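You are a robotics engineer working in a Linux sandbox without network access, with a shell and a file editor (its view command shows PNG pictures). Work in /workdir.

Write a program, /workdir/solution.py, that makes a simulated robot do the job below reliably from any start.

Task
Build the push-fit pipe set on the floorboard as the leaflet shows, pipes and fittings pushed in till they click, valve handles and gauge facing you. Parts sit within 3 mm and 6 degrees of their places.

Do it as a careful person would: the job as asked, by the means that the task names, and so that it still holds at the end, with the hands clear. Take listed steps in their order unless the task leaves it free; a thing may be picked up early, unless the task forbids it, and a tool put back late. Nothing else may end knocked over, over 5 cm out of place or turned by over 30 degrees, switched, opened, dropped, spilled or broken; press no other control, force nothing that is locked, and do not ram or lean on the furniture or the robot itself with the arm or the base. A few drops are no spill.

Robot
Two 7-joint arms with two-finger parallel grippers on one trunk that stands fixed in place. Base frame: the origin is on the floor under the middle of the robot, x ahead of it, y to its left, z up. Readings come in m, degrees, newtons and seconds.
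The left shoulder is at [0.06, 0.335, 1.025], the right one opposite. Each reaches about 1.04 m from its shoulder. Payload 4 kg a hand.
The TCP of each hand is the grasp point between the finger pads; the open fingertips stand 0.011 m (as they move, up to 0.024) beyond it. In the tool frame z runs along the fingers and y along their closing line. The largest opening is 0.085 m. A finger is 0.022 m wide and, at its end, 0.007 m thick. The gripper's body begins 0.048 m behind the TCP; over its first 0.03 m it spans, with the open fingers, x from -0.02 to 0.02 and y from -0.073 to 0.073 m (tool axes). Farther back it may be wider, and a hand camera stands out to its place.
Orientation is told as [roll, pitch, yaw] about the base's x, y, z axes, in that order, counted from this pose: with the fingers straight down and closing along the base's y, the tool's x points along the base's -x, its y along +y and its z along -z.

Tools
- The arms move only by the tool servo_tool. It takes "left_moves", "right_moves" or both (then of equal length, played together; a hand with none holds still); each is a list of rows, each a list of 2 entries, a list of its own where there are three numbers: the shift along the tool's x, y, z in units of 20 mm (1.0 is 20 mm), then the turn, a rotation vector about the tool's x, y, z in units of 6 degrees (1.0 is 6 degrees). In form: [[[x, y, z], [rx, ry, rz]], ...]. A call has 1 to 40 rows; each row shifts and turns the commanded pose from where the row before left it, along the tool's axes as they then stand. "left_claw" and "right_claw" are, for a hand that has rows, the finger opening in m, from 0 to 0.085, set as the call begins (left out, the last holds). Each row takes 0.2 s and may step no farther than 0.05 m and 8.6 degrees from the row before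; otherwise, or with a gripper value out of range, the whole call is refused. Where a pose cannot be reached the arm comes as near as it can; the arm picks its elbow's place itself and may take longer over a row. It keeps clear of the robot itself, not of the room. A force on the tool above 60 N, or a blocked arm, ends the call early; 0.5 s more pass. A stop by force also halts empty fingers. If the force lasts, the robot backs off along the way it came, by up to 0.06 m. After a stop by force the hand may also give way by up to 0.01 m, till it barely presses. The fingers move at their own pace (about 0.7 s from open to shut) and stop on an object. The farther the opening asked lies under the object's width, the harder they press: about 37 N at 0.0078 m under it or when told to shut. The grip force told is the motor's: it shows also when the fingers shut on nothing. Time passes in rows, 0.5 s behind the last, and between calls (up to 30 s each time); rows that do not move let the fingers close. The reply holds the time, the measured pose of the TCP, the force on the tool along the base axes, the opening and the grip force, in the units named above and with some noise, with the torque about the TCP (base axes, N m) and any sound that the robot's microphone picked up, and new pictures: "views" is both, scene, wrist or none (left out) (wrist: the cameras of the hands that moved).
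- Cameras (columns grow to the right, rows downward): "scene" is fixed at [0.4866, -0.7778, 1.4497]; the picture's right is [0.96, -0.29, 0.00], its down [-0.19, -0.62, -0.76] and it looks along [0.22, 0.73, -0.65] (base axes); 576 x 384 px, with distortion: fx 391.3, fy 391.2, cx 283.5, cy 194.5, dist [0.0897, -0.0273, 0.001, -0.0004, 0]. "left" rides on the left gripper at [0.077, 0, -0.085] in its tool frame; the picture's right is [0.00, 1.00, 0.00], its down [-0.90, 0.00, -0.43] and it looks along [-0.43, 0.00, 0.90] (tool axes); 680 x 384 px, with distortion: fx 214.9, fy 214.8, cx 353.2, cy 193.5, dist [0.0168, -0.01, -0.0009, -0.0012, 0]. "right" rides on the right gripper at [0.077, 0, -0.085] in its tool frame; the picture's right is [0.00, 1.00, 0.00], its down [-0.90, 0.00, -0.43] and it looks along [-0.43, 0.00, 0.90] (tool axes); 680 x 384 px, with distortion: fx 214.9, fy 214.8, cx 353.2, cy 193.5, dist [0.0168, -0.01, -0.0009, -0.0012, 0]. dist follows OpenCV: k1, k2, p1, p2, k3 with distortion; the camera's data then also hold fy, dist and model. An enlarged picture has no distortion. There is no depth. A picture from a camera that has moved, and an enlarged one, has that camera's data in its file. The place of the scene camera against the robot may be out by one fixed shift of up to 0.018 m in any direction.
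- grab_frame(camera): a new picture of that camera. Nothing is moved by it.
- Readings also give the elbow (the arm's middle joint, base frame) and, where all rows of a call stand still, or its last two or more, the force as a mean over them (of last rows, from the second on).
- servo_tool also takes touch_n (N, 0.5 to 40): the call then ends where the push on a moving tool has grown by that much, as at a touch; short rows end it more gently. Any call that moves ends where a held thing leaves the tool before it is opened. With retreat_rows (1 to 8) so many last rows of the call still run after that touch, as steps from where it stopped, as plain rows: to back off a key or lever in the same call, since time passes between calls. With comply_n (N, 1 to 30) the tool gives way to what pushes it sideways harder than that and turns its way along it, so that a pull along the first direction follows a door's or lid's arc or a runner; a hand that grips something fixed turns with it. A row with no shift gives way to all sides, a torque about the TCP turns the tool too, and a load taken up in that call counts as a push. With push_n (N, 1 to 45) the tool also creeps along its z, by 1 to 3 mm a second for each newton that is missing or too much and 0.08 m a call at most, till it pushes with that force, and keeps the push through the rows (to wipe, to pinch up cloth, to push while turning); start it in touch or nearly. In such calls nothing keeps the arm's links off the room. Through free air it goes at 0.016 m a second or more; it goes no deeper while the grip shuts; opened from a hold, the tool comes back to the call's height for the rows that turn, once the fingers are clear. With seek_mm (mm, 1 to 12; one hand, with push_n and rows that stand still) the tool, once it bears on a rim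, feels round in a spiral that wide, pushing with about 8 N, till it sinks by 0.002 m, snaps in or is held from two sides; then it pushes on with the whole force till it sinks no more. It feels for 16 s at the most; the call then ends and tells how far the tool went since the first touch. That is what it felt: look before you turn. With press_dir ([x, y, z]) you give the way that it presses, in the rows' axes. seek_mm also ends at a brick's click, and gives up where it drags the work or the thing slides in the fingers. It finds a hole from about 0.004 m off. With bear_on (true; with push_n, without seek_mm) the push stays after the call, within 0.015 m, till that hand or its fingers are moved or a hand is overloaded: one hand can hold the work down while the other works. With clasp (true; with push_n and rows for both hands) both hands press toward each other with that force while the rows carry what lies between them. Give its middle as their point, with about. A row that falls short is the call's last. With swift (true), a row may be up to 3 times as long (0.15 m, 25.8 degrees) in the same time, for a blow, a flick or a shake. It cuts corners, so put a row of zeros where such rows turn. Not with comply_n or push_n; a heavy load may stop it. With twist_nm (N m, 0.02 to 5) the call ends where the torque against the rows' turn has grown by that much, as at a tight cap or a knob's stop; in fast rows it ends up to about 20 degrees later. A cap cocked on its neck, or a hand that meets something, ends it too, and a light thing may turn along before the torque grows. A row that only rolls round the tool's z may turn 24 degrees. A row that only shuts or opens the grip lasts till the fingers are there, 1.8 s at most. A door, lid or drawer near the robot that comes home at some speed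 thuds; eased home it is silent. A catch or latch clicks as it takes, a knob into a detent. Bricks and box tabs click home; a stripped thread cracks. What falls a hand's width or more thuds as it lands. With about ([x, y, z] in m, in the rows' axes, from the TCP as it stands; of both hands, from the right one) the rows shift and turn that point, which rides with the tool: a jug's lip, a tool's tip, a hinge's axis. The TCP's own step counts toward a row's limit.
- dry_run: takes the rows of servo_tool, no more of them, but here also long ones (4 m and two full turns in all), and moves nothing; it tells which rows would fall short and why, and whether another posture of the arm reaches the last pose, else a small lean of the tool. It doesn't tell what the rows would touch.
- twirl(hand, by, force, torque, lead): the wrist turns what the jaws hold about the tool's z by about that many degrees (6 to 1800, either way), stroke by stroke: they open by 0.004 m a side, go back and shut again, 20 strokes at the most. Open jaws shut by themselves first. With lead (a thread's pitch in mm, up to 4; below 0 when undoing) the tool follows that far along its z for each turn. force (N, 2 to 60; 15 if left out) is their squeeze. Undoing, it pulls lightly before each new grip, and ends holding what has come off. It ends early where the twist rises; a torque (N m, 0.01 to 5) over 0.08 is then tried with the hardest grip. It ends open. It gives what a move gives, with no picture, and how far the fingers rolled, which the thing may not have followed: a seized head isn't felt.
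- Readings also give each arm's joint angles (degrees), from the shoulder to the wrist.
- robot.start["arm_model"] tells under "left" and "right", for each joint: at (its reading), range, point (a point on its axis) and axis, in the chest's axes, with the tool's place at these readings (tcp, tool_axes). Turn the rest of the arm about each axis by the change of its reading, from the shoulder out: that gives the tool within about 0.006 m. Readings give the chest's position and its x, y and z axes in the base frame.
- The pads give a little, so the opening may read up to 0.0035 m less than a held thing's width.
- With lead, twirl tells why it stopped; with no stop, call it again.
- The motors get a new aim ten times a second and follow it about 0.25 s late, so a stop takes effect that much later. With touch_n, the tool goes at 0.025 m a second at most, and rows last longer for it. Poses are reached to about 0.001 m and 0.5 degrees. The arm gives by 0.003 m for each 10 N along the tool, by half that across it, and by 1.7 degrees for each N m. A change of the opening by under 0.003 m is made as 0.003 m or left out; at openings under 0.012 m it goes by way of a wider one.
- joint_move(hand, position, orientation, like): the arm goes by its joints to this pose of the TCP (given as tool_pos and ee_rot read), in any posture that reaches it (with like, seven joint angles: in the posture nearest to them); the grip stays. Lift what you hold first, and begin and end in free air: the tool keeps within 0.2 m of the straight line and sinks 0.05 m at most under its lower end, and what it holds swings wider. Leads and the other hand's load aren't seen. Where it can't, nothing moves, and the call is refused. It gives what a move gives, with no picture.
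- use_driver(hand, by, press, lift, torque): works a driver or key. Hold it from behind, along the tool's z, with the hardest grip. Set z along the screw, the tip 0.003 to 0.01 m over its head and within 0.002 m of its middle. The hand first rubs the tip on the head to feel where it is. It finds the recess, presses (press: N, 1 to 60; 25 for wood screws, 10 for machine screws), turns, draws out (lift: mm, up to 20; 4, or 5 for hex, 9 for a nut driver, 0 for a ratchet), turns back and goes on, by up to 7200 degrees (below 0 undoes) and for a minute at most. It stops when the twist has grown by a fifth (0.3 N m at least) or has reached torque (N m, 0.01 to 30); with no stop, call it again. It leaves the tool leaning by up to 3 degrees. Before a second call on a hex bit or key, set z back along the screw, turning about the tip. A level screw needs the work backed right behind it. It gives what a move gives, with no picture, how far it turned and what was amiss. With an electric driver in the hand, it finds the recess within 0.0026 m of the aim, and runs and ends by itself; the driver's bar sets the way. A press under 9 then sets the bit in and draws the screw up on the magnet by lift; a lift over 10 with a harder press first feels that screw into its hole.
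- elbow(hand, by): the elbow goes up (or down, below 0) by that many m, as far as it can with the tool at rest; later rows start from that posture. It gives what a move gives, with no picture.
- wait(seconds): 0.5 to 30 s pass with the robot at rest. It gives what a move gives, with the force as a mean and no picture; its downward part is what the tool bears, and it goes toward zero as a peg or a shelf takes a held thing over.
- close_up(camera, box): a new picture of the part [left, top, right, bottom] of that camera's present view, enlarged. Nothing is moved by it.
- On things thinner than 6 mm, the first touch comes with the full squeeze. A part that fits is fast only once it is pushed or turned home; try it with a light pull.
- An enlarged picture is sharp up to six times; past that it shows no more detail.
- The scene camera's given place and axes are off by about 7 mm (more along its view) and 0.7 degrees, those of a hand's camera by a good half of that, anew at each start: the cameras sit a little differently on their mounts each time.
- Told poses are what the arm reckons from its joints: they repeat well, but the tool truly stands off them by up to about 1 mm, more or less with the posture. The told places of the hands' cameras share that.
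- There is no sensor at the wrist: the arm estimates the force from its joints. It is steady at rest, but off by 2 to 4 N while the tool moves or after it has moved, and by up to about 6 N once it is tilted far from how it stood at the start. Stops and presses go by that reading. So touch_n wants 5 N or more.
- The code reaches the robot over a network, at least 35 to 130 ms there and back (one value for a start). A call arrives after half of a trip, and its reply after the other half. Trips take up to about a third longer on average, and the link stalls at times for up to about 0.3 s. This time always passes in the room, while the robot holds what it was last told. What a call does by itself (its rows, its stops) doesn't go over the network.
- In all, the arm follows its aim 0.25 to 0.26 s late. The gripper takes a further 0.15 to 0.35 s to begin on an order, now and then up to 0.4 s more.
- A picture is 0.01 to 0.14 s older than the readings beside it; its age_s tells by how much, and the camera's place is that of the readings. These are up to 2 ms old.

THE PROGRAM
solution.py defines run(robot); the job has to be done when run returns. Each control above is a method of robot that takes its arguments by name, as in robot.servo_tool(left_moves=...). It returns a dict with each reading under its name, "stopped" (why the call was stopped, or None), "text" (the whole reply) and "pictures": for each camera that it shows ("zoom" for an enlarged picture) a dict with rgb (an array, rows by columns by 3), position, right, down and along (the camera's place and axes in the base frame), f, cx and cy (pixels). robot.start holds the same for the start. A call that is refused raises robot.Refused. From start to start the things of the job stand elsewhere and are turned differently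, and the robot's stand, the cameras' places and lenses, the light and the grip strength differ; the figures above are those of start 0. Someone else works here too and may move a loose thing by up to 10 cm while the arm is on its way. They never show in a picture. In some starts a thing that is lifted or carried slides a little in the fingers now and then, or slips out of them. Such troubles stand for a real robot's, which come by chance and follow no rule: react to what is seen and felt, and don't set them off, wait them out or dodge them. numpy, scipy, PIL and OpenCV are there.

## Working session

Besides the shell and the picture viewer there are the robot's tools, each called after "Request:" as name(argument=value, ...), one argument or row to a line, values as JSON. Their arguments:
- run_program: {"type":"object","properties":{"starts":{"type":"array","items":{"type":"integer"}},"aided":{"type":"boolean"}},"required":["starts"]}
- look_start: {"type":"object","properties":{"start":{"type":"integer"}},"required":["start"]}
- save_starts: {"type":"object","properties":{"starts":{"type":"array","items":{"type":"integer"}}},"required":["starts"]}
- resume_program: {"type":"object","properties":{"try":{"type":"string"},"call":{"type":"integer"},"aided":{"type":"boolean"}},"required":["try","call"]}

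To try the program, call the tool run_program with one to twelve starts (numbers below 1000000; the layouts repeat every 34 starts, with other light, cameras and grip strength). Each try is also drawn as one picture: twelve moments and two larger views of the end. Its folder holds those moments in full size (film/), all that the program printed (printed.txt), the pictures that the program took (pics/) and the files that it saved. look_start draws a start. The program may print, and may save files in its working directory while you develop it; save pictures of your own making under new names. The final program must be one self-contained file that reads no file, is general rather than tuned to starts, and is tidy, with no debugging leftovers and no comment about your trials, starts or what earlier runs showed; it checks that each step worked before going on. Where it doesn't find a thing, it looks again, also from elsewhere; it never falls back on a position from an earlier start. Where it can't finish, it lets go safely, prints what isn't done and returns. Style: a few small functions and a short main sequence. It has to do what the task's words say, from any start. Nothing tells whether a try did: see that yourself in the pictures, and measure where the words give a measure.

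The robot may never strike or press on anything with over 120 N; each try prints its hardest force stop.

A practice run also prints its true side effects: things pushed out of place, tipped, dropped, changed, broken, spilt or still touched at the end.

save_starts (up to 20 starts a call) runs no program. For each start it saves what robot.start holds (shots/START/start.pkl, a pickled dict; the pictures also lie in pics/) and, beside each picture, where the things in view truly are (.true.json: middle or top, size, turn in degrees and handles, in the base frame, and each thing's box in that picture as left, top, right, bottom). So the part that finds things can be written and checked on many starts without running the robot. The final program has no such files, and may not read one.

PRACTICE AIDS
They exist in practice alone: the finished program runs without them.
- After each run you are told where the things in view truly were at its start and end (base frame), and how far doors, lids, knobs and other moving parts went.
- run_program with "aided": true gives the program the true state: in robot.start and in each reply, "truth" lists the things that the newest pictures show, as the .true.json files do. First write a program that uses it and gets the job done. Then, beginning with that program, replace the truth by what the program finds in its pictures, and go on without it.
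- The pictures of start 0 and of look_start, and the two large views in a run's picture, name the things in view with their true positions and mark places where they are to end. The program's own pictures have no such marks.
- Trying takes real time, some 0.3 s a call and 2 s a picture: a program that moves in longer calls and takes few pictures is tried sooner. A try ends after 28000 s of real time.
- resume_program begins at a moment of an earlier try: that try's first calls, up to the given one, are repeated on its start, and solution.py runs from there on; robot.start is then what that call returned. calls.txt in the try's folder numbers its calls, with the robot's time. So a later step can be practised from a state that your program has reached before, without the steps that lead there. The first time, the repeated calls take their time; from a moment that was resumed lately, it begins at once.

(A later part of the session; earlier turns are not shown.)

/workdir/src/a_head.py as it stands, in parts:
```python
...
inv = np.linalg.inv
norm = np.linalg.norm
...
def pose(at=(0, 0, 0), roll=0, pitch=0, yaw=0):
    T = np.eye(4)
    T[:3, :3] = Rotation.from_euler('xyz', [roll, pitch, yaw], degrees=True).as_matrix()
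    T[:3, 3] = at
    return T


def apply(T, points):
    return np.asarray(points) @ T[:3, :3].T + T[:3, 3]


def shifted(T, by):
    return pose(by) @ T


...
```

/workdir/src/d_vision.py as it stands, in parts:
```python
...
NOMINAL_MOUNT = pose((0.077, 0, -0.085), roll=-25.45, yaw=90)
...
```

View /workdir/start0/pics/000_scene.png

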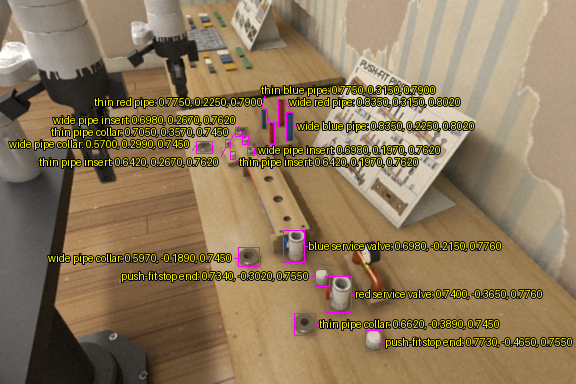

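```bash
cd /workdir; ls runs/010_start0 runs/004_start0 runs/004_start0/pics runs/012_start9 | head -150; cat dev/e4.py; cat shots/0/pics/000_scene.true.json | head -60
```

```text
runs/004_start0:
calls.txt
film
film.png
l.png
p.pkl
pics
printed.txt
solution.py
z0.pkl
z1.pkl
z10.pkl
z11.pkl
z12.pkl
z13.pkl
z14.pkl
z2.pkl
z3.pkl
z4.pkl
z5.pkl
z6.pkl
z7.pkl
z8.pkl
z9.pkl

runs/004_start0/pics:
000_left.json
000_left.png
000_right.json
000_right.png
000_scene.json
000_scene.png
002_left.json
002_left.png
003_zoom.json
003_zoom.png
004_zoom.json
004_zoom.png
005_zoom.json
005_zoom.png
006_zoom.json
006_zoom.png
007_zoom.json
007_zoom.png
008_zoom.json
008_zoom.png
009_zoom.json
009_zoom.png
010_zoom.json
010_zoom.png
011_zoom.json
011_zoom.png
012_zoom.json
012_zoom.png
013_zoom.json
013_zoom.png
014_zoom.json
014_zoom.png
015_zoom.json
015_zoom.png
016_zoom.json
016_zoom.png
017_zoom.json
017_zoom.png

runs/010_start0:
calls.txt
film
film.png
k0.pkl
k0_z.pkl
k1.pkl
k1_z.pkl
k2.pkl
k2_z.pkl
left_f0.pkl
left_f1.pkl
left_f2.pkl
left_full.pkl
left_v0.pkl
left_v0_0.pkl
left_v0_1.pkl
left_v1.pkl
left_v1_0.pkl
left_v1_1.pkl
left_v2.pkl
left_v2_0.pkl
left_v2_1.pkl
left_v3.pkl
left_v3_0.pkl
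left_v3_1.pkl
left_v4.pkl
left_v4_0.pkl
left_v4_1.pkl
left_v5.pkl
left_v5_0.pkl
left_v5_1.pkl
left_v6.pkl
left_v6_0.pkl
left_v6_1.pkl
left_v7.pkl
left_v7_0.pkl
left_v7_1.pkl
pics
printed.txt
right_f0.pkl
right_f1.pkl
right_f2.pkl
right_full.pkl
right_v0.pkl
right_v0_0.pkl
right_v0_1.pkl
right_v1.pkl
right_v1_0.pkl
right_v1_1.pkl
right_v2.pkl
right_v2_0.pkl
right_v2_1.pkl
right_v3.pkl
right_v3_0.pkl
right_v3_1.pkl
right_v4.pkl
right_v4_0.pkl
right_v4_1.pkl
right_v5.pkl
right_v5_0.pkl
right_v5_1.pkl
right_v6.pkl
right_v6_0.pkl
right_v6_1.pkl
right_v7.pkl
right_v7_0.pkl
right_v7_1.pkl
solution.py

runs/012_start9:
calls.txt
film
film.png
full_gauge.pkl
full_stop.pkl
full_tcol.pkl
full_tins.pkl
full_tpipe.pkl
full_valve.pkl
full_wins.pkl
full_wpipe.pkl
gauge.pkl
hand_gauge.pk
hand_stop.pk
np.set_printoptions(precision=4,suppress=True,linewidth=150)
def tr(robot,name,side='left'):
    r=robot.grab_frame(camera=side); return [(t['centre'],t['tilt']) for t in r.get('truth',[]) if name in t['name']]
class Fake: pass
def run(robot):
    print(robot.start.keys())
    r=robot.wait(seconds=0.5); f=Fake(); f.start=r
    L=Arm(f,'left'); L.robot=robot
    R=lean(25); p0=L.p.copy()
    for i in range(1,9):
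        L.go(p0+[0,0,0.01*i],R); print(L.r['clock'],L.w,L.r['left_finger_force'],L.p-p0,L.f,L.r['stopped'],tr(robot,'thin red'))
{"time_s": 0.0, "things": [{"name": "thin pipe collar", "centre": [0.705, 0.357, 0.745], "size": [0.041, 0.041, 0.011], "yaw": -92.0, "tilt": 0, "foot_top_z": [0.74, 0.751], "box": [235, 127, 247, 136]}, {"name": "thin pipe insert", "centre": [0.642, 0.267, 0.762], "size": [0.014, 0.014, 0.028], "yaw": -90.0, "tilt": 0, "foot_top_z": [0.748, 0.776], "box": [225, 139, 230, 147]}, {"name": "wide pipe collar", "centre": [0.597, -0.189, 0.745], "size": [0.048, 0.048, 0.011], "yaw": -73.0, "tilt": 0, "foot_top_z": [0.74, 0.751], "box": [238, 247, 259, 266]}, {"name": "wide pipe insert", "centre": [0.698, 0.197, 0.762], "size": [0.021, 0.021, 0.028], "yaw": -90.0, "tilt": 0, "foot_top_z": [0.748, 0.776], "box": [247, 147, 254, 155]}, {"name": "wide pipe collar", "centre": [0.57, 0.299, 0.745], "size": [0.048, 0.048, 0.011], "yaw": -97.0, "tilt": 0, "foot_top_z": [0.74, 0.751], "box": [196, 141, 212, 153]}, {"name": "wide pipe insert", "centre": [0.698, 0.267, 0.762], "size": [0.021, 0.021, 0.028], "yaw": -90.0, "tilt": 0, "foot_top_z": [0.748, 0.776], "box": [242, 135, 248, 144]}, {"name": "thin pipe collar", "centre": [0.662, -0.389, 0.745], "size": [0.041, 0.041, 0.011], "yaw": -92.0, "tilt": 0, "foot_top_z": [0.74, 0.751], "box": [294, 313, 315, 335]}, {"name": "thin pipe insert", "centre": [0.642, 0.197, 0.762], "size": [0.014, 0.014, 0.028], "yaw": -90.0, "tilt": 0, "foot_top_z": [0.748, 0.776], "box": [230, 151, 235, 159]}, {"name": "thin red pipe", "centre": [0.775, 0.225, 0.79], "size": [0.015, 0.015, 0.088], "yaw": -90.0, "tilt": 0, "foot_top_z": [0.746, 0.834], "box": [269, 122, 274, 144]}, {"name": "push-fit stop end", "centre": [0.773, -0.465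, 0.755], "size": [0.028, 0.028, 0.031], "yaw": -100.0, "tilt": 0, "foot_top_z": [0.74, 0.771], "box": [365, 330, 381, 351]}, {"name": "wide red pipe", "centre": [0.835, 0.315, 0.802], "size": [0.022, 0.022, 0.112], "yaw": -90.0, "tilt": 0, "foot_top_z": [0.746, 0.858], "box": [278, 99, 285, 127]}, {"name": "red service valve", "centre": [0.74, -0.365, 0.776], "size": [0.035, 0.049, 0.072], "yaw": -108.0, "tilt": 0, "foot_top_z": [0.74, 0.812], "box": [325, 276, 351, 312]}, {"name": "wide blue pipe", "centre": [0.835, 0.225, 0.802], "size": [0.022, 0.022, 0.112], "yaw": -90.0, "tilt": 0, "foot_top_z": [0.746, 0.858], "box": [286, 112, 293, 141]}, {"name": "blue service valve", "centre": [0.698, -0.215, 0.776], "size": [0.035, 0.049, 0.072], "yaw": -123.0, "tilt": 0, "foot_top_z": [0.74, 0.812], "box": [283, 230, 304, 262]}, {"name": "thin blue pipe", "centre": [0.775, 0.315, 0.79], "size": [0.015, 0.015, 0.088], "yaw": -90.0, "tilt": 0, "foot_top_z": [0.746, 0.834], "box": [261, 109, 267, 129]}, {"name": "push-fit stop end", "centre": [0.734, -0.302, 0.755], "size": [0.028, 0.028, 0.031], "yaw": -88.0, "tilt": 0, "foot_top_z": [0.74, 0.771], "box": [315, 269, 329, 286]}]}
```

```bash
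cd /workdir; cat runs/010_start0/solution.py | tail -40; cat dev/mont.py; python3 dev/mont.py 2 runs/010_start0/left_v0.pkl runs/010_start0/left_v2.pkl runs/010_start0/right_v0.pkl runs/010_start0/right_v2.pkl runs/010_start0/k0.pkl runs/010_start0/k0_z.pkl
```

```text
        q=s.robot.close_up(camera=s.side,box=[int(u-w),int(v-h),int(u+w),int(v+h)])['pictures']['zoom']
        pickle.dump((q,s.p,s.R),open(name+'.pkl','wb'))
        return q
def lean(t,y=0): return rot(0,t,180+y)
def fine(A,p,R,n=4,v=False):
    p=np.array(p)
    for i in range(n):
        A.go(p,R)
        e=A.p-p; a=np.degrees(Ro.from_matrix(A.R@R.T).as_rotvec())
        if v: print('   err',np.round(e*1000,1),np.round(a,1))
        if np.linalg.norm(e)<0.0004 and np.abs(a).max()<0.3: break
np.set_printoptions(precision=4,suppress=True,linewidth=150)
def cu(A,name,box):
    q=A.robot.close_up(camera=A.side,box=box)['pictures']['zoom']
    pickle.dump((q,A.p,A.R),open(name+'.pkl','wb'))
def run(robot):
    for side,s in (('right',-1),('left',1)):
        A=Arm(robot,side)
        A.upd(robot.joint_move(hand=side,position=[0.55,s*0.3,1.0],orientation=[0,25,180]))
        A.still(2)
        cu(A,side+'_full',[0,0,680,384]); 
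        cu(A,side+'_f0',[200,215,370,311]); cu(A,side+'_f1',[336,215,506,311])
        A.still(2,claw=0.0); cu(A,side+'_f2',[268,205,438,301])
        A.still(2,claw=0.085)
        A.go([0.55,s*0.42,1.0])
    for side,s in (('right',-1),('left',1)):
        A=Arm(robot,side); A.upd(robot.wait(seconds=0.5))
        B=np.array([0.705,-0.03,0.797])
        for i,(th,ps,d,off) in enumerate([(25,0,0.19,0),(25,0,0.30,0),(25,-60,0.2,0),(25,30,0.2,0),(55,0,0.24,0),(5,-20,0.19,0),(25,0,0.19,0.08),(45,-40,0.22,0)]):
            R=lean(th,ps*s); along=R@[-0.43,0,0.9]; down=R@[-0.9,0,-0.43]
            cam=B+[0,s*off,0]-d*(along-0.2*down)
            p=cam-R@[0.077,0,-0.085]
            A.go(p,R); 
            if i==0: A.say('a')
            A.still(2); A.snap(side+'_v%d'%i)
            if A.r['stopped'] or np.linalg.norm(A.p-p)>0.003: A.say(str(i))
            for j,y in enumerate((0.06,-0.06)): A.zoom(side+'_v%d_%d'%(i,j),B+[0,y,0],0.11)
        A.go([0.55,s*0.42,1.0],lean(25))
    for j,P in enumerate([[0.64,0.23,0.86],[0.76,0.27,0.93],[0.7,0.27,0.93]]):
        A.go(P); A.still(2); A.snap('k%d'%j); A.zoom('k%d_z'%j,[[0.67,0.232,0.776],[0.805,0.27,0.82],[0.805,0.27,0.82]][j],[0.1,0.13,0.13][j])
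import sys,glob,cv2,numpy as np,pickle
def load(f):
    if f.endswith('.pkl'):
        p=pickle.load(open(f,'rb'))
        p=p[0] if isinstance(p,(tuple,list)) else p
        return p['rgb'][:,:,::-1].copy()
    return cv2.imread(f)
n=int(sys.argv[1]); fs=sys.argv[2:]
ims=[]
for f in fs:
    i=load(f); 
    if i.shape[:2]!=(384,680):
        s=min(680/i.shape[1],384/i.shape[0]); i=cv2.resize(i,None,fx=s,fy=s); o=np.zeros((384,680,3),np.uint8); o[:i.shape[0],:i.shape[1]]=i[:384,:680]; i=o
    cv2.putText(i,f.split('/')[-1][:-4],(3,14),0,0.5,(0,255,255),1); ims.append(i)
while len(ims)%n: ims.append(np.zeros_like(ims[0]))
cv2.imwrite('/workdir/pics/m.png',np.vstack([np.hstack(ims[i:i+n]) for i in range(0,len(ims),n)]))
```

View /workdir/pics/m.png

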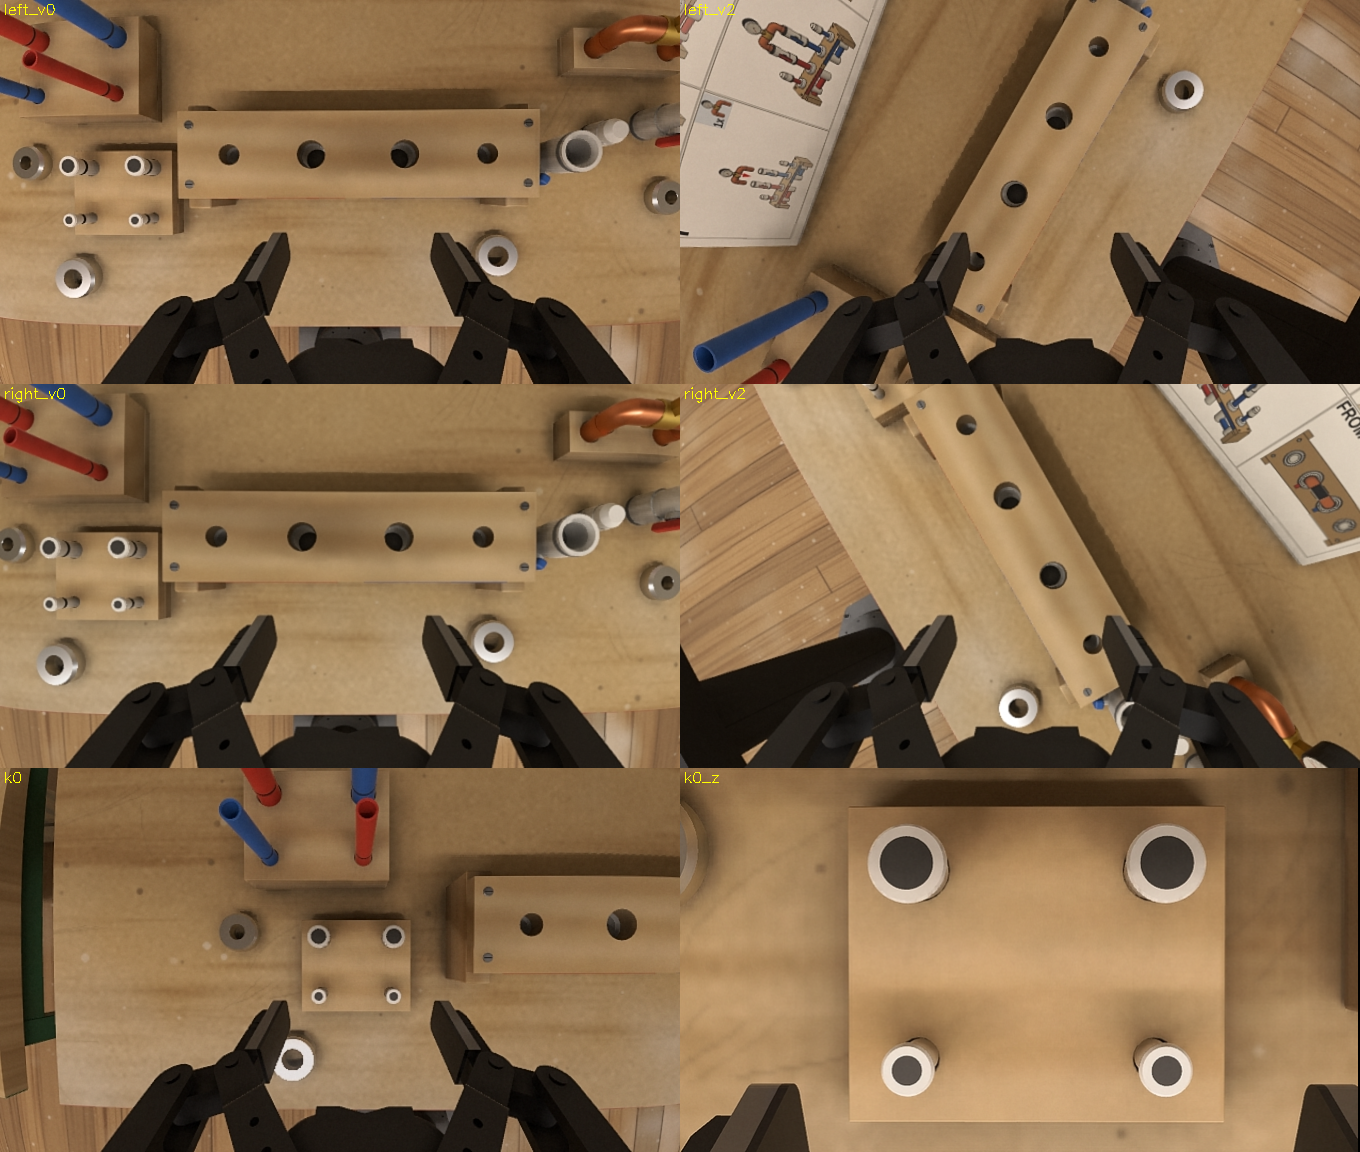

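```bash
mkdir -p /workdir/dev && cd /workdir && cat > dev/arm0.py <<'EOF'
import pickle
np.set_printoptions(precision=4,suppress=True,linewidth=170)
DOWN = np.diag([-1.0, 1.0, -1.0, 1.0])
def leaning(at, lean, yaw=0): return pose(at, 0, lean, 180 + yaw) @ DOWN
STILL=[[0,0,0],[0,0,0]]
class Arm:
    def __init__(s,robot,side):
        s.robot=robot; s.side=side; s.read(robot.start)
    def read(s,r):
        s.r=r
        s.tool=pose(r[s.side+'_tool_pos'],*r[s.side+'_ee_rot'])@DOWN
        s.f=np.array(r[s.side+'_ft_force']); s.w=r[s.side+'_grip_width']
        return r
    def rows(s,T,step=0.03,astep=7,A=None):
        A=s.tool if A is None else A
        d=T[:3,3]-A[:3,3]; rv=Rotation.from_matrix(A[:3,:3].T@T[:3,:3]).as_rotvec()
        n=int(max(1,np.ceil(norm(d)/step),np.ceil(np.degrees(norm(rv))/astep)))
        return [[((A[:3,:3]@Rotation.from_rotvec(rv*i/n).as_matrix()).T@d/n/0.02).tolist(),(np.degrees(rv)/n/6).tolist()] for i in range(n)]
    def servo(s,rows,claw=None,**k):
        k[s.side+'_moves']=rows
        if claw is not None: k[s.side+'_claw']=claw
        return s.read(s.robot.servo_tool(**k))
    def go(s,T,claw=None,step=0.03,rest=0,**k): return s.servo(s.rows(T,step)+[STILL]*rest,claw,**k)
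    def by(s,d,**k): return s.go(shifted(s.tool,d),**k)
    def still(s,n=1,claw=None,**k): return s.servo([STILL]*n,claw,**k)
    def notes(s):
        return [l for l in s.r['text'].split('\n') if l and not l.startswith(('left_','right_','left joints','right joints','clock','chest'))]
    def say(s,t=''):
        r=s.r
        print(t,r['clock'],s.tool[:3,3],r[s.side+'_ee_rot'],'F',s.f,'T',r[s.side+'_wrist_torque'],'w',s.w,r['stopped'] or '',s.notes() or '')
    def zoom(s,name,P,size):
        cam=s.tool@NOMINAL_MOUNT; q=apply(inv(cam),P); p=s.robot.start['pictures'].get(s.side) or dict(f=215,cx=353,cy=193)
        u,v=q[:2]/q[2]*p['f']+[p['cx'],p['cy']]
        h=min(192,max(32,p['f']*size/q[2]/2)); w=h*680/384
        u=np.clip(u,w,680-w); v=np.clip(v,h,384-h)
        r=s.robot.close_up(camera=s.side,box=[int(u-w),int(v-h),int(u+w),int(v+h)])
        pickle.dump((r['pictures']['zoom'],s.tool,s.w,r.get('truth')),open(name+'.pkl','wb'))
def truth(robot,name,near=None):
    ts=[t for t in robot.grab_frame(camera='scene').get('truth',[]) if name in t['name']]
    if near is not None: ts=sorted(ts,key=lambda t:norm(np.array(t['centre'][:2])-near[:2]))[:1]
    return [(t['centre'],t['tilt'],t['yaw']) for t in ts]
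def start_truth(robot):
    out={}
    for t in robot.start['truth']: out.setdefault(t['name'],[]).append(t)
    return out
EOF
cat > dev/e7.py <<'EOF'
HOLES=[np.array([0.705,-0.03+y,0.798]) for y in (0.118,0.043,-0.043,-0.118)]
def run(robot):
    L=Arm(robot,'left')
    L.read(robot.joint_move(hand='left',position=[0.6,0.3,1.0],orientation=[0,25,180]))
    for k,(name,P,length) in enumerate([('thin red',(0.775,0.225,0.746),0.088),('wide red',(0.835,0.315,0.746),0.112)]):
        G=leaning((-0.002,0,length-0.012),25)
        L.go(shifted(G,np.array(P)+[0,0,0.07]),claw=0.045)
        L.go(shifted(G,np.array(P)+[0,0,0.02]))
        L.go(shifted(G,P),step=0.01); L.still(1,claw=0); L.say('grip')
        L.go(shifted(G,np.array(P)+[0,0,0.135]),step=0.02); L.say('lift')
        H=HOLES[k]
        L.go(shifted(G,H+[0,0,0.085]))
        L.go(shifted(G,H+[0,0,0.02]))
        L.go(shifted(G,H+[0,0,0.003]),rest=2); L.say('above'); print(truth(robot,name))
        L.zoom('above%d'%k,H,0.1)
        for i in range(30):
            L.servo([[(L.tool[:3,:3].T@[0,0,-0.001]/0.02).tolist(),[0,0,0]]]*2+[STILL]*2); L.say('d%d foot %.1f'%(i,(L.tool[2,3]-G[2,3]-0.798)*1000))
            if L.f[2]>35 or L.r['stopped']: break
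        print(truth(robot,name))
        L.by([0,0,0.003],step=0.001,rest=2); L.say('pull')
        L.still(2,claw=0.04); L.say('open')
        L.by([0,0,0.05]); print(truth(robot,name))
        L.zoom('after%d'%k,H,0.1)
EOF
cat src/a_head.py src/b_models.py src/d_vision.py dev/arm0.py dev/e7.py > solution.py
```

```text
(no output)
```

Request:
run_program(
  starts=[1],
  aided=true,
)

```text
start 1: the program ran to its end; ended at 123 s after 93 calls; force stops 0; side effects: none; picture: runs/013_start1/film.png
truly, at the start (base frame, m): thin pipe collar middle [0.724, 0.35, 0.745], turned -92.0 degrees; thin pipe insert middle [0.642, 0.267, 0.762], turned -90.0 degrees; wide pipe collar middle [0.607, -0.241, 0.745], turned -116.0 degrees; wide pipe insert middle [0.698, 0.197, 0.762], turned -90.0 degrees; wide pipe collar middle [0.604, 0.325, 0.745], turned -92.0 degrees; wide pipe insert middle [0.698, 0.267, 0.762], turned -90.0 degrees; thin pipe collar middle [0.624, -0.323, 0.745], turned -84.0 degrees; thin pipe insert middle [0.642, 0.197, 0.762], turned -90.0 degrees; thin red pipe middle [0.775, 0.225, 0.79], turned -90.0 degrees; push-fit stop end middle [0.567, -0.338, 0.755], turned -64.0 degrees; wide red pipe middle [0.835, 0.315, 0.802], turned -90.0 degrees; red service valve middle [0.709, -0.34, 0.776], turned -64.0 degrees; wide blue pipe middle [0.835, 0.225, 0.802], turned -90.0 degrees; blue service valve middle [0.785, -0.175, 0.776], turned -104.0 degrees; thin blue pipe middle [0.775, 0.315, 0.79], turned -90.0 degrees; push-fit stop end middle [0.745, -0.46, 0.755], turned -70.0 degrees
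truly, at the end (base frame, m): thin pipe collar middle [0.724, 0.35, 0.745], turned -92.0 degrees; thin pipe insert middle [0.642, 0.267, 0.762], turned -90.0 degrees; wide pipe collar middle [0.607, -0.241, 0.745], turned -116.0 degrees; wide pipe insert middle [0.698, 0.197, 0.762], turned -90.0 degrees; wide pipe collar middle [0.604, 0.325, 0.745], turned -92.0 degrees; wide pipe insert middle [0.698, 0.267, 0.762], turned -90.0 degrees; thin pipe collar middle [0.624, -0.323, 0.745], turned -84.0 degrees; thin pipe insert middle [0.642, 0.197, 0.762], turned -90.0 degrees; thin red pipe middle [0.705, 0.088, 0.808], turned -90.0 degrees; push-fit stop end middle [0.567, -0.338, 0.755], turned -64.0 degrees; wide red pipe middle [0.705, 0.013, 0.82], turned -90.0 degrees; red service valve middle [0.709, -0.34, 0.776], turned -64.0 degrees; wide blue pipe middle [0.835, 0.225, 0.802], turned -90.0 degrees; blue service valve middle [0.785, -0.175, 0.776], turned -104.0 degrees; thin blue pipe middle [0.775, 0.315, 0.79], turned -90.0 degrees; push-fit stop end middle [0.745, -0.46, 0.755], turned -70.0 degrees
7 2.2] T [-0.11, 0.27, -0.01] w 0.022  
d11 foot -21.8 93.9 [0.7032 0.0135 0.8762] [0.2, 25.0, -179.9] F [1.1 1.4 1.2] T [-0.01, 0.11, -0.03] w 0.022  
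d12 foot -24.0 95.2 [0.7032 0.0136 0.874 ] [0.2, 25.1, -179.9] F [0.8 1.6 0.8] T [-0.03, 0.07, -0.04] w 0.022  
d13 foot -26.3 96.6 [0.703  0.0139 0.8717] [0.3, 25.1, -179.9] F [0.4 1.7 0.9] T [-0.15, -0.05, -0.1] w 0.022  
d14 foot -27.8 98.0 [0.7031 0.0139 0.8702] [0.3, 25.0, -179.9] F [ 0.2  2.3 -1.2] T [-0.33, -0.13, -0.12] w 0.022  
d15 foot -29.9 99.3 [0.7031 0.0134 0.8681] [0.1, 25.0, -180.0] F [ 1.3  2.5 -1.4] T [-0.17, 0.02, -0.01] w 0.022  
d16 foot -31.9 100.7 [0.703  0.0138 0.8661] [0.2, 25.0, -179.9] F [ 1.2  0.8 -1.4] T [-0.17, 0.0, 0.04] w 0.022  
d17 foot -33.0 102.0 [0.703  0.0139 0.865 ] [0.2, 25.1, -179.9] F [1.3 2.  1. ] T [-0.2, 0.11, 0.01] w 0.022  
d18 foot -33.0 103.4 [0.7029 0.0139 0.865 ] [0.2, 25.1, -179.9] F [1.1 2.2 2.5] T [-0.21, 0.11, -0.02] w 0.022  
d19 foot -33.1 104.7 [0.7029 0.0139 0.8649] [0.2, 25.1, -179.9] F [-0.1  2.3  5.1] T [-0.13, 0.09, 0.01] w 0.022  
d20 foot -33.1 106.1 [0.7029 0.0139 0.8649] [0.2, 25.1, -179.9] F [-0.5  2.5  7. ] T [-0.04, 0.16, 0.03] w 0.022  
d21 foot -33.2 107.4 [0.7031 0.0138 0.8648] [0.1, 25.1, -179.9] F [-1.8  3.1 10.2] T [0.03, 0.31, 0.02] w 0.022  
d22 foot -33.2 108.8 [0.703  0.0139 0.8648] [0.1, 25.1, -179.9] F [-2.3  3.3 12.2] T [0.08, 0.33, 0.04] w 0.022  
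d23 foot -33.3 110.1 [0.7032 0.0138 0.8647] [0.1, 25.1, -180.0] F [-3.1  3.9 14.7] T [0.14, 0.37, 0.05] w 0.022  
d24 foot -33.4 111.5 [0.7034 0.0139 0.8646] [0.1, 25.2, -179.9] F [-3.4  4.3 17. ] T [0.17, 0.44, 0.04] w 0.022  
d25 foot -34.2 112.8 [0.7028 0.0139 0.8638] [0.0, 25.5, -180.0] F [-8.   6.3 19.2] T [0.26, 0.33, -0.01] w 0.022  ['heard: snap']
d26 foot -34.2 114.2 [0.7028 0.0138 0.8638] [0.0, 25.5, -179.9] F [-9.   6.8 21.5] T [0.28, 0.4, 0.03] w 0.022  
d27 foot -34.2 115.5 [0.7028 0.0138 0.8638] [0.0, 25.5, -179.9] F [-10.1   7.4  24. ] T [0.3, 0.4, 0.07] w 0.022  
d28 foot -34.3 116.9 [0.7028 0.0138 0.8637] [0.0, 25.6, -179.8] F [-10.9   7.9  26.3] T [0.31, 0.48, 0.09] w 0.022  
d29 foot -34.3 118.2 [0.7028 0.0138 0.8637] [0.0, 25.6, -179.7] F [-12.1   8.7  28.7] T [0.3, 0.49, 0.09] w 0.022  
[([0.705, 0.013, 0.82], 0, -90.0)]
pull 120.0 [0.7028 0.0138 0.8637] [0.1, 25.6, -179.8] F [-10.5   7.7  24.9] T [0.27, 0.4, 0.13] w 0.022  
open 122.2 [0.7024 0.0139 0.8636] [0.1, 25.7, -179.8] F [1.6 0.3 0.9] T [0.04, 0.28, 0.04] w 0.0396  
[([0.705, 0.013, 0.82], 0, -90.0)]
```

```bash
cd /workdir; cut -c1-170 runs/013_start1/printed.txt | head -56; python3 dev/mont.py 2 runs/013_start1/above0.pkl runs/013_start1/after0.pkl runs/013_start1/above1.pkl runs/013_start1/after1.pkl
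```

```text
grip 12.1 [0.7731 0.2256 0.822 ] [0.2, 25.0, -179.9] F [1.6 1.1 0.5] T [-0.13, 0.33, -0.01] w 0.0148  
lift 14.1 [0.7726 0.2242 0.9566] [0.3, 24.9, -179.8] F [ 1.2  0.2 -0.4] T [0.05, 0.08, 0.04] w 0.0148  
above 18.1 [0.7032 0.0879 0.877 ] [-0.1, 24.7, 180.0] F [0.3 0.1 1.1] T [-0.14, 0.07, 0.05] w 0.0148  
[([0.705, 0.087, 0.845], 0, -90.0)]
d0 foot 0.9 19.6 [0.7035 0.0877 0.8749] [-0.1, 24.7, 180.0] F [0.4 0.3 1.1] T [-0.2, 0.15, 0.01] w 0.0148  
d1 foot -1.1 21.0 [0.7036 0.0876 0.8729] [-0.1, 24.7, 180.0] F [0.9 0.  1.4] T [-0.16, 0.22, 0.04] w 0.0148  
d2 foot -3.1 22.3 [0.7036 0.088  0.8709] [-0.1, 24.7, 180.0] F [0.9 0.5 1.3] T [-0.23, 0.16, -0.03] w 0.0148  
d3 foot -5.4 23.7 [0.7028 0.0876 0.8686] [-0.1, 24.7, 180.0] F [1.2 0.  1.5] T [-0.1, 0.18, 0.0] w 0.0148  
d4 foot -7.5 25.0 [0.7031 0.0873 0.8665] [-0.1, 24.7, 180.0] F [ 0.8 -0.5  1.3] T [-0.03, 0.15, 0.06] w 0.0148  
d5 foot -9.5 26.4 [0.703  0.0883 0.8645] [-0.1, 24.7, 180.0] F [ 0.9 -0.3  1.4] T [0.0, 0.06, 0.03] w 0.0148  
d6 foot -10.7 27.7 [0.7032 0.0881 0.8633] [-0.1, 24.7, 180.0] F [1.1 0.2 2.2] T [-0.08, 0.14, 0.01] w 0.0148  
d7 foot -13.2 29.1 [0.7031 0.0879 0.8608] [-0.1, 24.7, 180.0] F [1.7 0.3 2. ] T [-0.1, 0.24, 0.08] w 0.0148  
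d8 foot -15.3 30.4 [0.7034 0.088  0.8587] [-0.1, 24.7, 180.0] F [2.1 0.6 1.4] T [-0.16, 0.24, -0.01] w 0.0148  
d9 foot -17.1 31.8 [0.7034 0.0879 0.8569] [-0.2, 24.8, 180.0] F [2.2 1.7 1. ] T [-0.05, 0.18, 0.0] w 0.0148  
d10 foot -19.3 33.1 [0.7037 0.0886 0.8547] [0.2, 24.9, -179.9] F [0.6 2.1 1. ] T [-0.28, 0.06, -0.08] w 0.0148  
d11 foot -21.0 34.5 [0.7034 0.0884 0.853 ] [0.1, 25.0, -179.9] F [0.4 3.  1. ] T [0.04, 0.11, -0.06] w 0.0148  
d12 foot -22.9 35.8 [0.7038 0.0884 0.8511] [0.0, 24.9, -180.0] F [0.7 3.3 2.2] T [0.14, 0.22, 0.06] w 0.0148  
d13 foot -25.1 37.2 [0.7034 0.0887 0.8489] [0.2, 24.9, -179.9] F [1.3 2.3 1.3] T [0.05, 0.24, 0.04] w 0.0148  
d14 foot -26.4 38.5 [0.7037 0.0883 0.8476] [0.0, 24.8, -180.0] F [1.3 3.3 1.7] T [0.17, 0.41, 0.1] w 0.0148  
d15 foot -28.5 40.0 [0.7035 0.0886 0.8455] [0.2, 24.9, -179.9] F [1.6 2.3 1.3] T [0.06, 0.33, 0.01] w 0.0148  
d16 foot -31.1 41.3 [0.7038 0.0883 0.8429] [0.0, 24.8, -180.0] F [0.6 3.3 0.9] T [0.14, 0.22, 0.05] w 0.0148  
d17 foot -32.5 42.7 [0.7037 0.0884 0.8415] [0.0, 24.8, -180.0] F [-0.5  3.   1. ] T [0.11, 0.08, 0.08] w 0.0148  
d18 foot -32.8 44.0 [0.7037 0.0884 0.8412] [0.0, 24.8, -180.0] F [-1.2  3.3  3.6] T [0.12, 0.16, 0.12] w 0.0148  
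d19 foot -32.9 45.4 [0.7037 0.0883 0.8411] [0.0, 24.9, -180.0] F [-2.1  4.   6.2] T [0.12, 0.22, 0.1] w 0.0148  
d20 foot -32.9 46.7 [0.7037 0.0883 0.8411] [-0.1, 24.9, -180.0] F [-3.4  4.4  8.5] T [0.16, 0.23, 0.13] w 0.0148  
d21 foot -33.0 48.1 [0.7037 0.0883 0.841 ] [-0.1, 24.9, -180.0] F [-4.4  4.8 11.1] T [0.19, 0.29, 0.11] w 0.0148  
d22 foot -33.0 49.4 [0.7037 0.0883 0.841 ] [-0.1, 24.9, -180.0] F [-5.1  5.4 13.6] T [0.17, 0.35, 0.1] w 0.0148  
d23 foot -33.2 50.8 [0.7036 0.0884 0.8408] [0.0, 25.0, -180.0] F [-5.2  4.8 14.6] T [0.16, 0.36, 0.1] w 0.0148  
d24 foot -33.3 52.1 [0.7037 0.0884 0.8407] [0.0, 25.0, -180.0] F [-6.1  5.2 17.1] T [0.19, 0.39, 0.12] w 0.0148  
d25 foot -34.1 53.5 [0.7035 0.0886 0.8399] [-0.1, 25.1, 179.7] F [-8.   6.8 19.1] T [0.19, 0.44, -0.06] w 0.0148  ['heard: snap']
d26 foot -34.1 54.9 [0.7035 0.0885 0.8399] [-0.1, 25.1, 179.7] F [-9.1  7.5 21.4] T [0.2, 0.46, -0.05] w 0.0148  
d27 foot -34.1 56.2 [0.7035 0.0885 0.8399] [-0.1, 25.2, 179.8] F [-9.8  7.9 23.7] T [0.22, 0.52, 0.02] w 0.0148  
d28 foot -34.0 57.6 [0.7036 0.0885 0.84  ] [-0.1, 25.2, -179.9] F [-10.8   8.   26.7] T [0.25, 0.59, 0.17] w 0.0148  
d29 foot -34.0 58.9 [0.7036 0.0885 0.84  ] [-0.1, 25.2, 180.0] F [-11.8   8.8  29. ] T [0.26, 0.62, 0.09] w 0.0148  
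[([0.705, 0.088, 0.808], 0, -90.0)]
pull 60.7 [0.7037 0.0885 0.84  ] [-0.1, 25.3, 179.9] F [-11.1   8.4  26.6] T [0.23, 0.53, 0.07] w 0.0148  
open 63.5 [0.7034 0.0886 0.8399] [0.0, 25.4, 179.8] F [0.7 0.6 0. ] T [-0.09, 0.07, 0.01] w 0.0396  
[([0.705, 0.088, 0.808], 0, -90.0)]
grip 70.4 [0.833  0.3148 0.8458] [-0.1, 25.2, 179.7] F [ 0.5 -1.   1.4] T [0.2, 0.07, 0.13] w 0.022  
lift 72.3 [0.833  0.3152 0.9819] [0.1, 24.8, -179.7] F [ 1.5  1.3 -0.9] T [-0.18, 0.03, -0.12] w 0.022  
above 77.5 [0.7028 0.0135 0.9   ] [0.3, 25.1, -179.9] F [ 2.   1.6 -0.6] T [-0.25, 0.09, -0.03] w 0.022  
[([0.705, 0.012, 0.856], 0, -90.0)]
d0 foot 0.0 79.0 [0.7029 0.0133 0.898 ] [0.3, 25.1, -179.9] F [1.5 1.6 0. ] T [-0.14, 0.11, 0.0] w 0.022  
d1 foot -2.3 80.4 [0.7031 0.013  0.8957] [0.3, 25.1, -179.9] F [1.3 1.2 0.2] T [-0.08, 0.11, 0.04] w 0.022  
d2 foot -4.4 81.7 [0.7028 0.0138 0.8936] [0.3, 25.1, -179.9] F [1.6 0.4 0.2] T [-0.07, 0.18, 0.09] w 0.022  
d3 foot -6.6 83.1 [0.7033 0.0139 0.8914] [0.3, 25.0, -179.9] F [1.4 0.3 0.8] T [-0.09, 0.21, 0.11] w 0.022  
d4 foot -8.4 84.4 [0.7031 0.0138 0.8896] [0.3, 25.0, -179.9] F [0.8 0.3 0.8] T [-0.12, 0.17, 0.09] w 0.022  
d5 foot -10.0 85.8 [0.7032 0.0137 0.888 ] [0.3, 25.1, -179.9] F [0.8 1.  0.2] T [-0.23, -0.02, 0.02] w 0.022  
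d6 foot -12.5 87.2 [0.7035 0.0136 0.8855] [0.3, 25.1, -179.9] F [1.3 0.2 0.1] T [-0.14, 0.09, 0.09] w 0.022  
d7 foot -14.0 88.5 [0.7033 0.0136 0.884 ] [0.3, 25.0, -179.9] F [0.9 0.7 1. ] T [-0.18, 0.08, 0.11] w 0.022  
d8 foot -16.0 89.8 [0.7034 0.0136 0.882 ] [0.2, 25.0, -179.9] F [0.5 1.3 0.8] T [-0.14, 0.05, 0.09] w 0.022  
d9 foot -17.5 91.2 [0.7032 0.0136 0.8805] [0.3, 25.0, -179.9] F [0.6 1.3 1.1] T [-0.19, 0.16, 0.03] w 0.022  
d10 foot -19.5 92.5 [0.7032 0.0139 0.8785] [0.2, 25.0, -179.9] F [2.1 0.7 2.2] T [-0.11, 0.27, -0.01] w 0.022  
d11 foot -21.8 93.9 [0.7032 0.0135 0.8762] [0.2, 25.0, -179.9] F [1.1 1.4 1.2] T [-0.01, 0.11, -0.03] w 0.022  
d12 foot -24.0 95.2 [0.7032 0.0136 0.874 ] [0.2, 25.1, -179.9] F [0.8 1.6 0.8] T [-0.03, 0.07, -0.04] w 0.022  
d13 foot -26.3 96.6 [0.703  0.0139 0.8717] [0.3, 25.1, -179.9] F [0.4 1.7 0.9] T [-0.15, -0.05, -0.1] w 0.022  
```

View /workdir/pics/m.png

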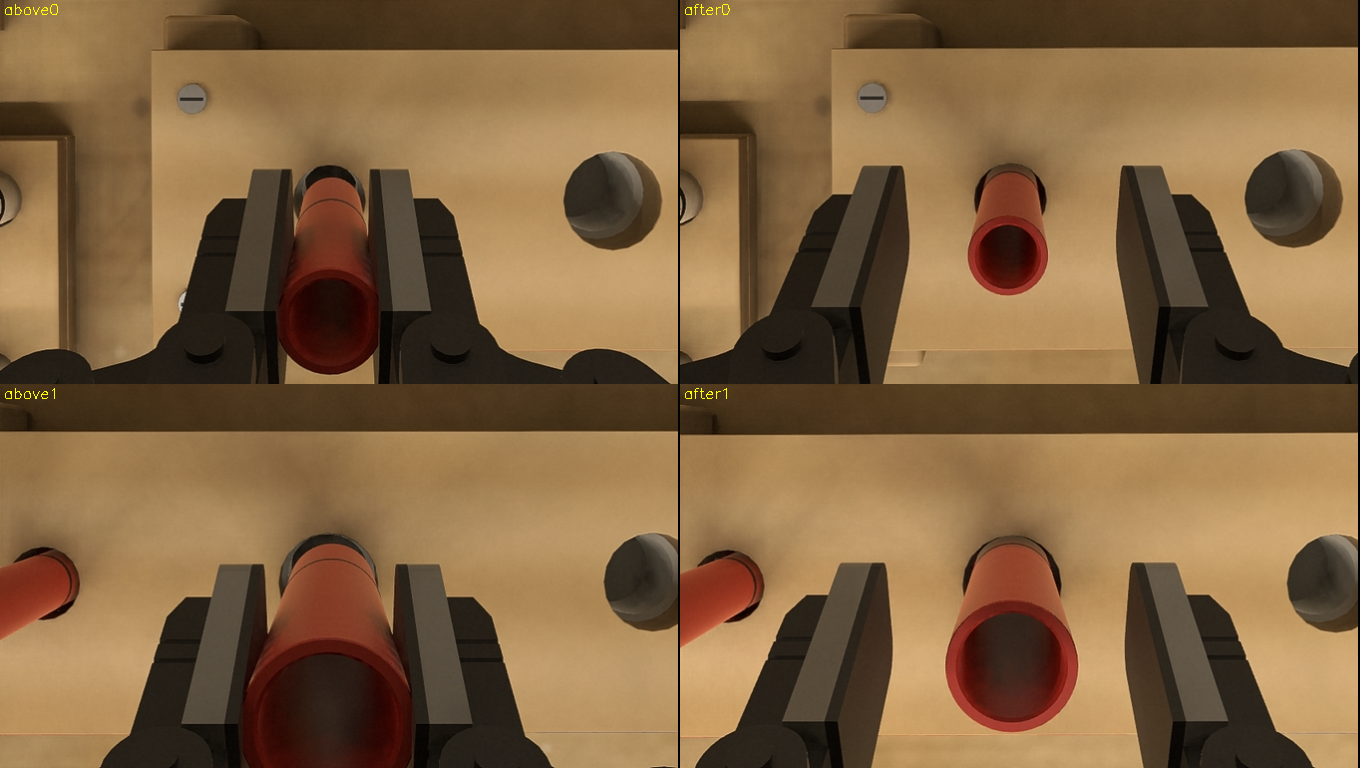

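```bash
cd /workdir; cat dev/e6.py; cut -c1-220 runs/012_start9/printed.txt | head -40; sed -n 1,12p runs/013_start1/calls.txt | cut -c1-200
```

```text
np.set_printoptions(precision=4,suppress=True,linewidth=150)
def run(robot):
    arms={s:Arm(robot,s) for s in ('left','right')}
    for side,s in (('left',1),('right',-1)):
        arms[side].upd(robot.joint_move(hand=side,position=[0.55,s*0.35,1.0],orientation=[0,25,180]))
    for side,s,parts in (('left',1,[('tins',0.642,0.197,0.776+0.020,0.014,0.032,-0.02),('wins',0.698,0.197,0.776+0.020,0.021,0.032,-0.02),('wcol',0.577,0.311,0.767,0.048,0.03,-0.02),('tcol',0.736,0.38,0.767,0.041,0.03,-0.02),('tpipe',0.775,0.225,0.826,0.015,0.1,-0.04),('wpipe',0.835,0.225,0.85,0.022,0.125,-0.05)]),
                         ('right',-1,[('stop',0.562,-0.403,0.768,0.028,0.04,-0.012),('valve',0.63,-0.132,0.812,0.035,0.085,-0.035),('gauge',0.82,-0.33,0.84,0.04,0.13,-0.04)])):
        A=arms[side]; B=arms['right' if s>0 else 'left']
        A.go([0.55,s*0.35,1.0],lean(25)); 
        for nm,x,y,z,d,size,dz in parts:
            x-=0.006 if 'ins' in nm or 'col' in nm else 0.002
            A.go([x,y,0.93],lean(25),claw=d+0.018); A.go([x,y,z+0.03]); A.go([x,y,z],touch_n=8); A.still(3,claw=0); A.say(nm); p0=A.p.copy()
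            A.go(p0+[0,0,0.06],step=0.01); A.go([x,y,0.97]); A.say()
            if A.w<0.005: continue
            A.go([0.69,0,1.0],lean(25,-s*70)); A.still(2); A.say(); A.snap('own_'+nm); A.zoom('ownz_'+nm,A.p+[0,0,dz],0.06)
            P=A.p+[0,0,dz]; R=lean(80,s*70); u=np.array([0.342,s*0.94,0]); cam=P-0.17*u
            B.go([0.6,-s*0.25,1.0],R); B.go(cam-R@[0.077,0,-0.085],R); B.still(2); B.snap('full_'+nm); B.zoom(nm,P,size)
            pickle.dump((A.p,A.R),open('hand_'+nm+'.pk','wb'))
            B.go([0.6,-s*0.25,1.0],R)
            A.go([x,y,0.97],lean(25)); A.go(p0+[0,0,0.05]); A.go(p0,touch_n=8); A.say('back'); A.still(3,claw=d+0.018); A.go([x,y,0.95])
        B.go([0.55,-s*0.35,1.0],lean(25)); A.go([0.55,s*0.35,1.0],lean(25))
tins 21.9 [0.6355 0.1972 0.7958] [-0.1, 25.1, 179.8] F [0.1 0.8 2.1] T [-0.03, -0.01, 0.08] w 0.0145 32.6 None []
 25.6 [0.6363 0.1983 0.9703] [-0.1, 25.1, 179.8] F [0.  0.6 0.2] T [-0.05, -0.07, -0.1] w 0.0145 32.7 None []
 29.0 [ 0.6891 -0.0011  0.9991] [0.2, 24.9, 110.1] F [0.1 1.7 0. ] T [-0.29, 0.04, -0.07] w 0.0145 33.0 None []
back 43.1 [0.6353 0.1966 0.7959] [-0.1, 25.1, 179.8] F [-0.2  1.5  2.6] T [-0.14, 0.2, -0.03] w 0.0145 32.8 None []
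wins 53.1 [0.6914 0.1963 0.7953] [0.0, 25.1, 179.8] F [0.2 1.1 2.3] T [-0.08, 0.14, 0.03] w 0.0213 33.0 None []
 56.1 [0.6921 0.1971 0.9694] [0.0, 25.1, 179.7] F [ 0.1  0.7 -0.2] T [0.11, 0.08, -0.19] w 0.0213 32.8 None []
 59.6 [ 0.6915 -0.0003  0.9999] [0.4, 24.9, 110.4] F [0.  2.  0.3] T [-0.2, 0.06, 0.01] w 0.0213 32.5 None []
back 72.1 [0.691  0.1965 0.795 ] [0.1, 25.2, -179.8] F [0.2 1.8 0.7] T [-0.09, 0.08, -0.04] w 0.0213 33.0 None []
wcol 82.4 [0.5729 0.3096 0.7765] [0.0, 25.6, 179.9] F [-0.6  1.3  0.8] T [-0.13, -0.02, -0.13] w 0.0 26.7 stopped in row 3 (left hand): the held thing left the tool; the commanded pose is now the measured one ['stopped i
 84.9 [0.5705 0.3114 0.9698] [0.0, 25.7, 179.9] F [-0.1  1.4  0.7] T [-0.16, -0.01, -0.09] w 0.0 26.8 None []
tcol 91.5 [0.7303 0.3801 0.7676] [0.1, 25.1, -179.9] F [0.4 1.2 1.7] T [-0.06, 0.15, 0.09] w 0.0395 32.3 None []
 94.8 [0.7292 0.3801 0.9699] [0.1, 25.1, -179.9] F [0.9 1.3 0.7] T [-0.13, 0.27, -0.13] w 0.0395 33.0 None []
 98.4 [ 0.6901 -0.0004  0.9983] [-0.1, 24.9, 110.1] F [-0.6  3.   0.6] T [-0.28, 0.01, -0.03] w 0.0395 32.7 None []
back 111.2 [0.7304 0.3793 0.7679] [-0.2, 24.7, 179.6] F [0.1 1.7 4.5] T [-0.22, 0.16, 0.05] w 0.0395 32.3 None []
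tpipe 120.4 [0.7724 0.2254 0.8256] [0.2, 25.2, -179.6] F [-0.1  0.7  1.5] T [0.01, 0.18, 0.12] w 0.0147 33.1 None []
 123.5 [0.7726 0.2252 0.9697] [0.2, 25.2, -179.6] F [0.3 1.6 0.8] T [-0.08, 0.12, -0.19] w 0.0147 32.4 None []
 126.8 [0.6898 0.0004 0.9998] [0.2, 24.9, 110.1] F [0.2 2.2 0.8] T [-0.22, 0.1, -0.11] w 0.0147 33.0 None []
back 139.3 [0.7721 0.2249 0.8256] [-0.1, 25.0, 179.9] F [-0.3  0.9  2.1] T [-0.13, 0.03, 0.01] w 0.0147 32.8 None []
wpipe 147.7 [0.8329 0.2254 0.8501] [-0.1, 25.0, 179.9] F [0.3 1.1 2.7] T [-0.09, 0.19, 0.04] w 0.022 32.9 None []
 150.6 [0.8317 0.2249 0.97  ] [0.0, 25.1, 179.9] F [0.6 1.8 0.4] T [-0.1, 0.13, -0.05] w 0.022 33.1 None []
 153.9 [0.6905 0.0002 1.0006] [0.2, 25.0, 110.0] F [-0.1  1.2  0.4] T [0.01, 0.0, -0.22] w 0.022 32.7 None []
back 167.8 [0.8325 0.2251 0.8501] [0.1, 25.2, -179.9] F [-0.3  1.2  3.3] T [-0.1, 0.08, 0.03] w 0.022 32.9 None []
stop 183.7 [ 0.5604 -0.4034  0.7681] [0.1, 24.9, -180.0] F [ 0.  -2.   1.7] T [0.35, 0.1, 0.08] w 0.028 32.4 None []
 187.1 [ 0.5594 -0.4031  0.9696] [0.1, 24.9, -180.0] F [ 0.1 -1.3 -0.6] T [0.1, -0.04, -0.09] w 0.028 33.6 None []
 190.8 [0.6888 0.0001 0.9993] [0.1, 25.1, -110.0] F [-2.1  0.6 -0.7] T [-0.06, -0.28, -0.2] w 0.028 33.0 None []
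back 205.4 [ 0.561  -0.4028  0.7682] [0.2, 25.1, -179.5] F [-0.2 -1.8  2.3] T [0.16, 0.05, 0.14] w 0.028 32.7 None []
valve 215.4 [ 0.6278 -0.1315  0.8128] [0.1, 24.8, 180.0] F [-0.6  0.5  1.4] T [-0.15, -0.01, -0.16] w 0.0345 32.5 None []
 218.5 [ 0.628  -0.1329  0.9698] [0.1, 24.8, -180.0] F [-0.9  0.5 -1.7] T [-0.13, -0.26, -0.04] w 0.0345 32.8 None []
 221.8 [0.6909 0.0003 1.0005] [0.0, 25.2, -110.1] F [-2.7  0.5  1.4] T [-0.1, -0.33, -0.17] w 0.0345 32.7 None []
back 233.6 [ 0.6274 -0.1323  0.8135] [0.2, 25.0, -180.0] F [-0.7  0.7  0.9] T [-0.14, -0.06, -0.03] w 0.0345 33.0 None []
gauge 244.3 [ 0.8177 -0.3301  0.8396] [0.2, 24.9, -180.0] F [ 0.7 -0.8  0.2] T [0.09, -0.02, 0.04] w 0.0428 32.6 None []
 247.1 [ 0.8183 -0.3301  0.9701] [0.2, 24.9, -180.0] F [-1.4  0.2 -0.6] T [-0.03, -0.03, -0.11] w 0.0428 32.8 None []
 250.6 [ 0.6892 -0.0011  0.9999] [0.0, 25.2, -109.9] F [-1.5  0.8 -2.2] T [-0.16, -0.21, -0.18] w 0.0428 32.3 None []
back 264.8 [ 0.8169 -0.3302  0.8398] [0.1, 25.1, -179.9] F [0.4 0.  1.6] T [0.06, 0.2, 0.07] w 0.0428 31.6 None []
1 6.3 s joint_move
2 8.4 s servo_tool
3 9.6 s servo_tool
4 10.8 s servo_tool
5 12.1 s servo_tool
6 14.1 s servo_tool
7 15.8 s servo_tool
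8 17.0 s servo_tool
9 18.1 s servo_tool
10 18.2 s grab_frame
11 18.2 s close_up
12 19.6 s servo_tool
```

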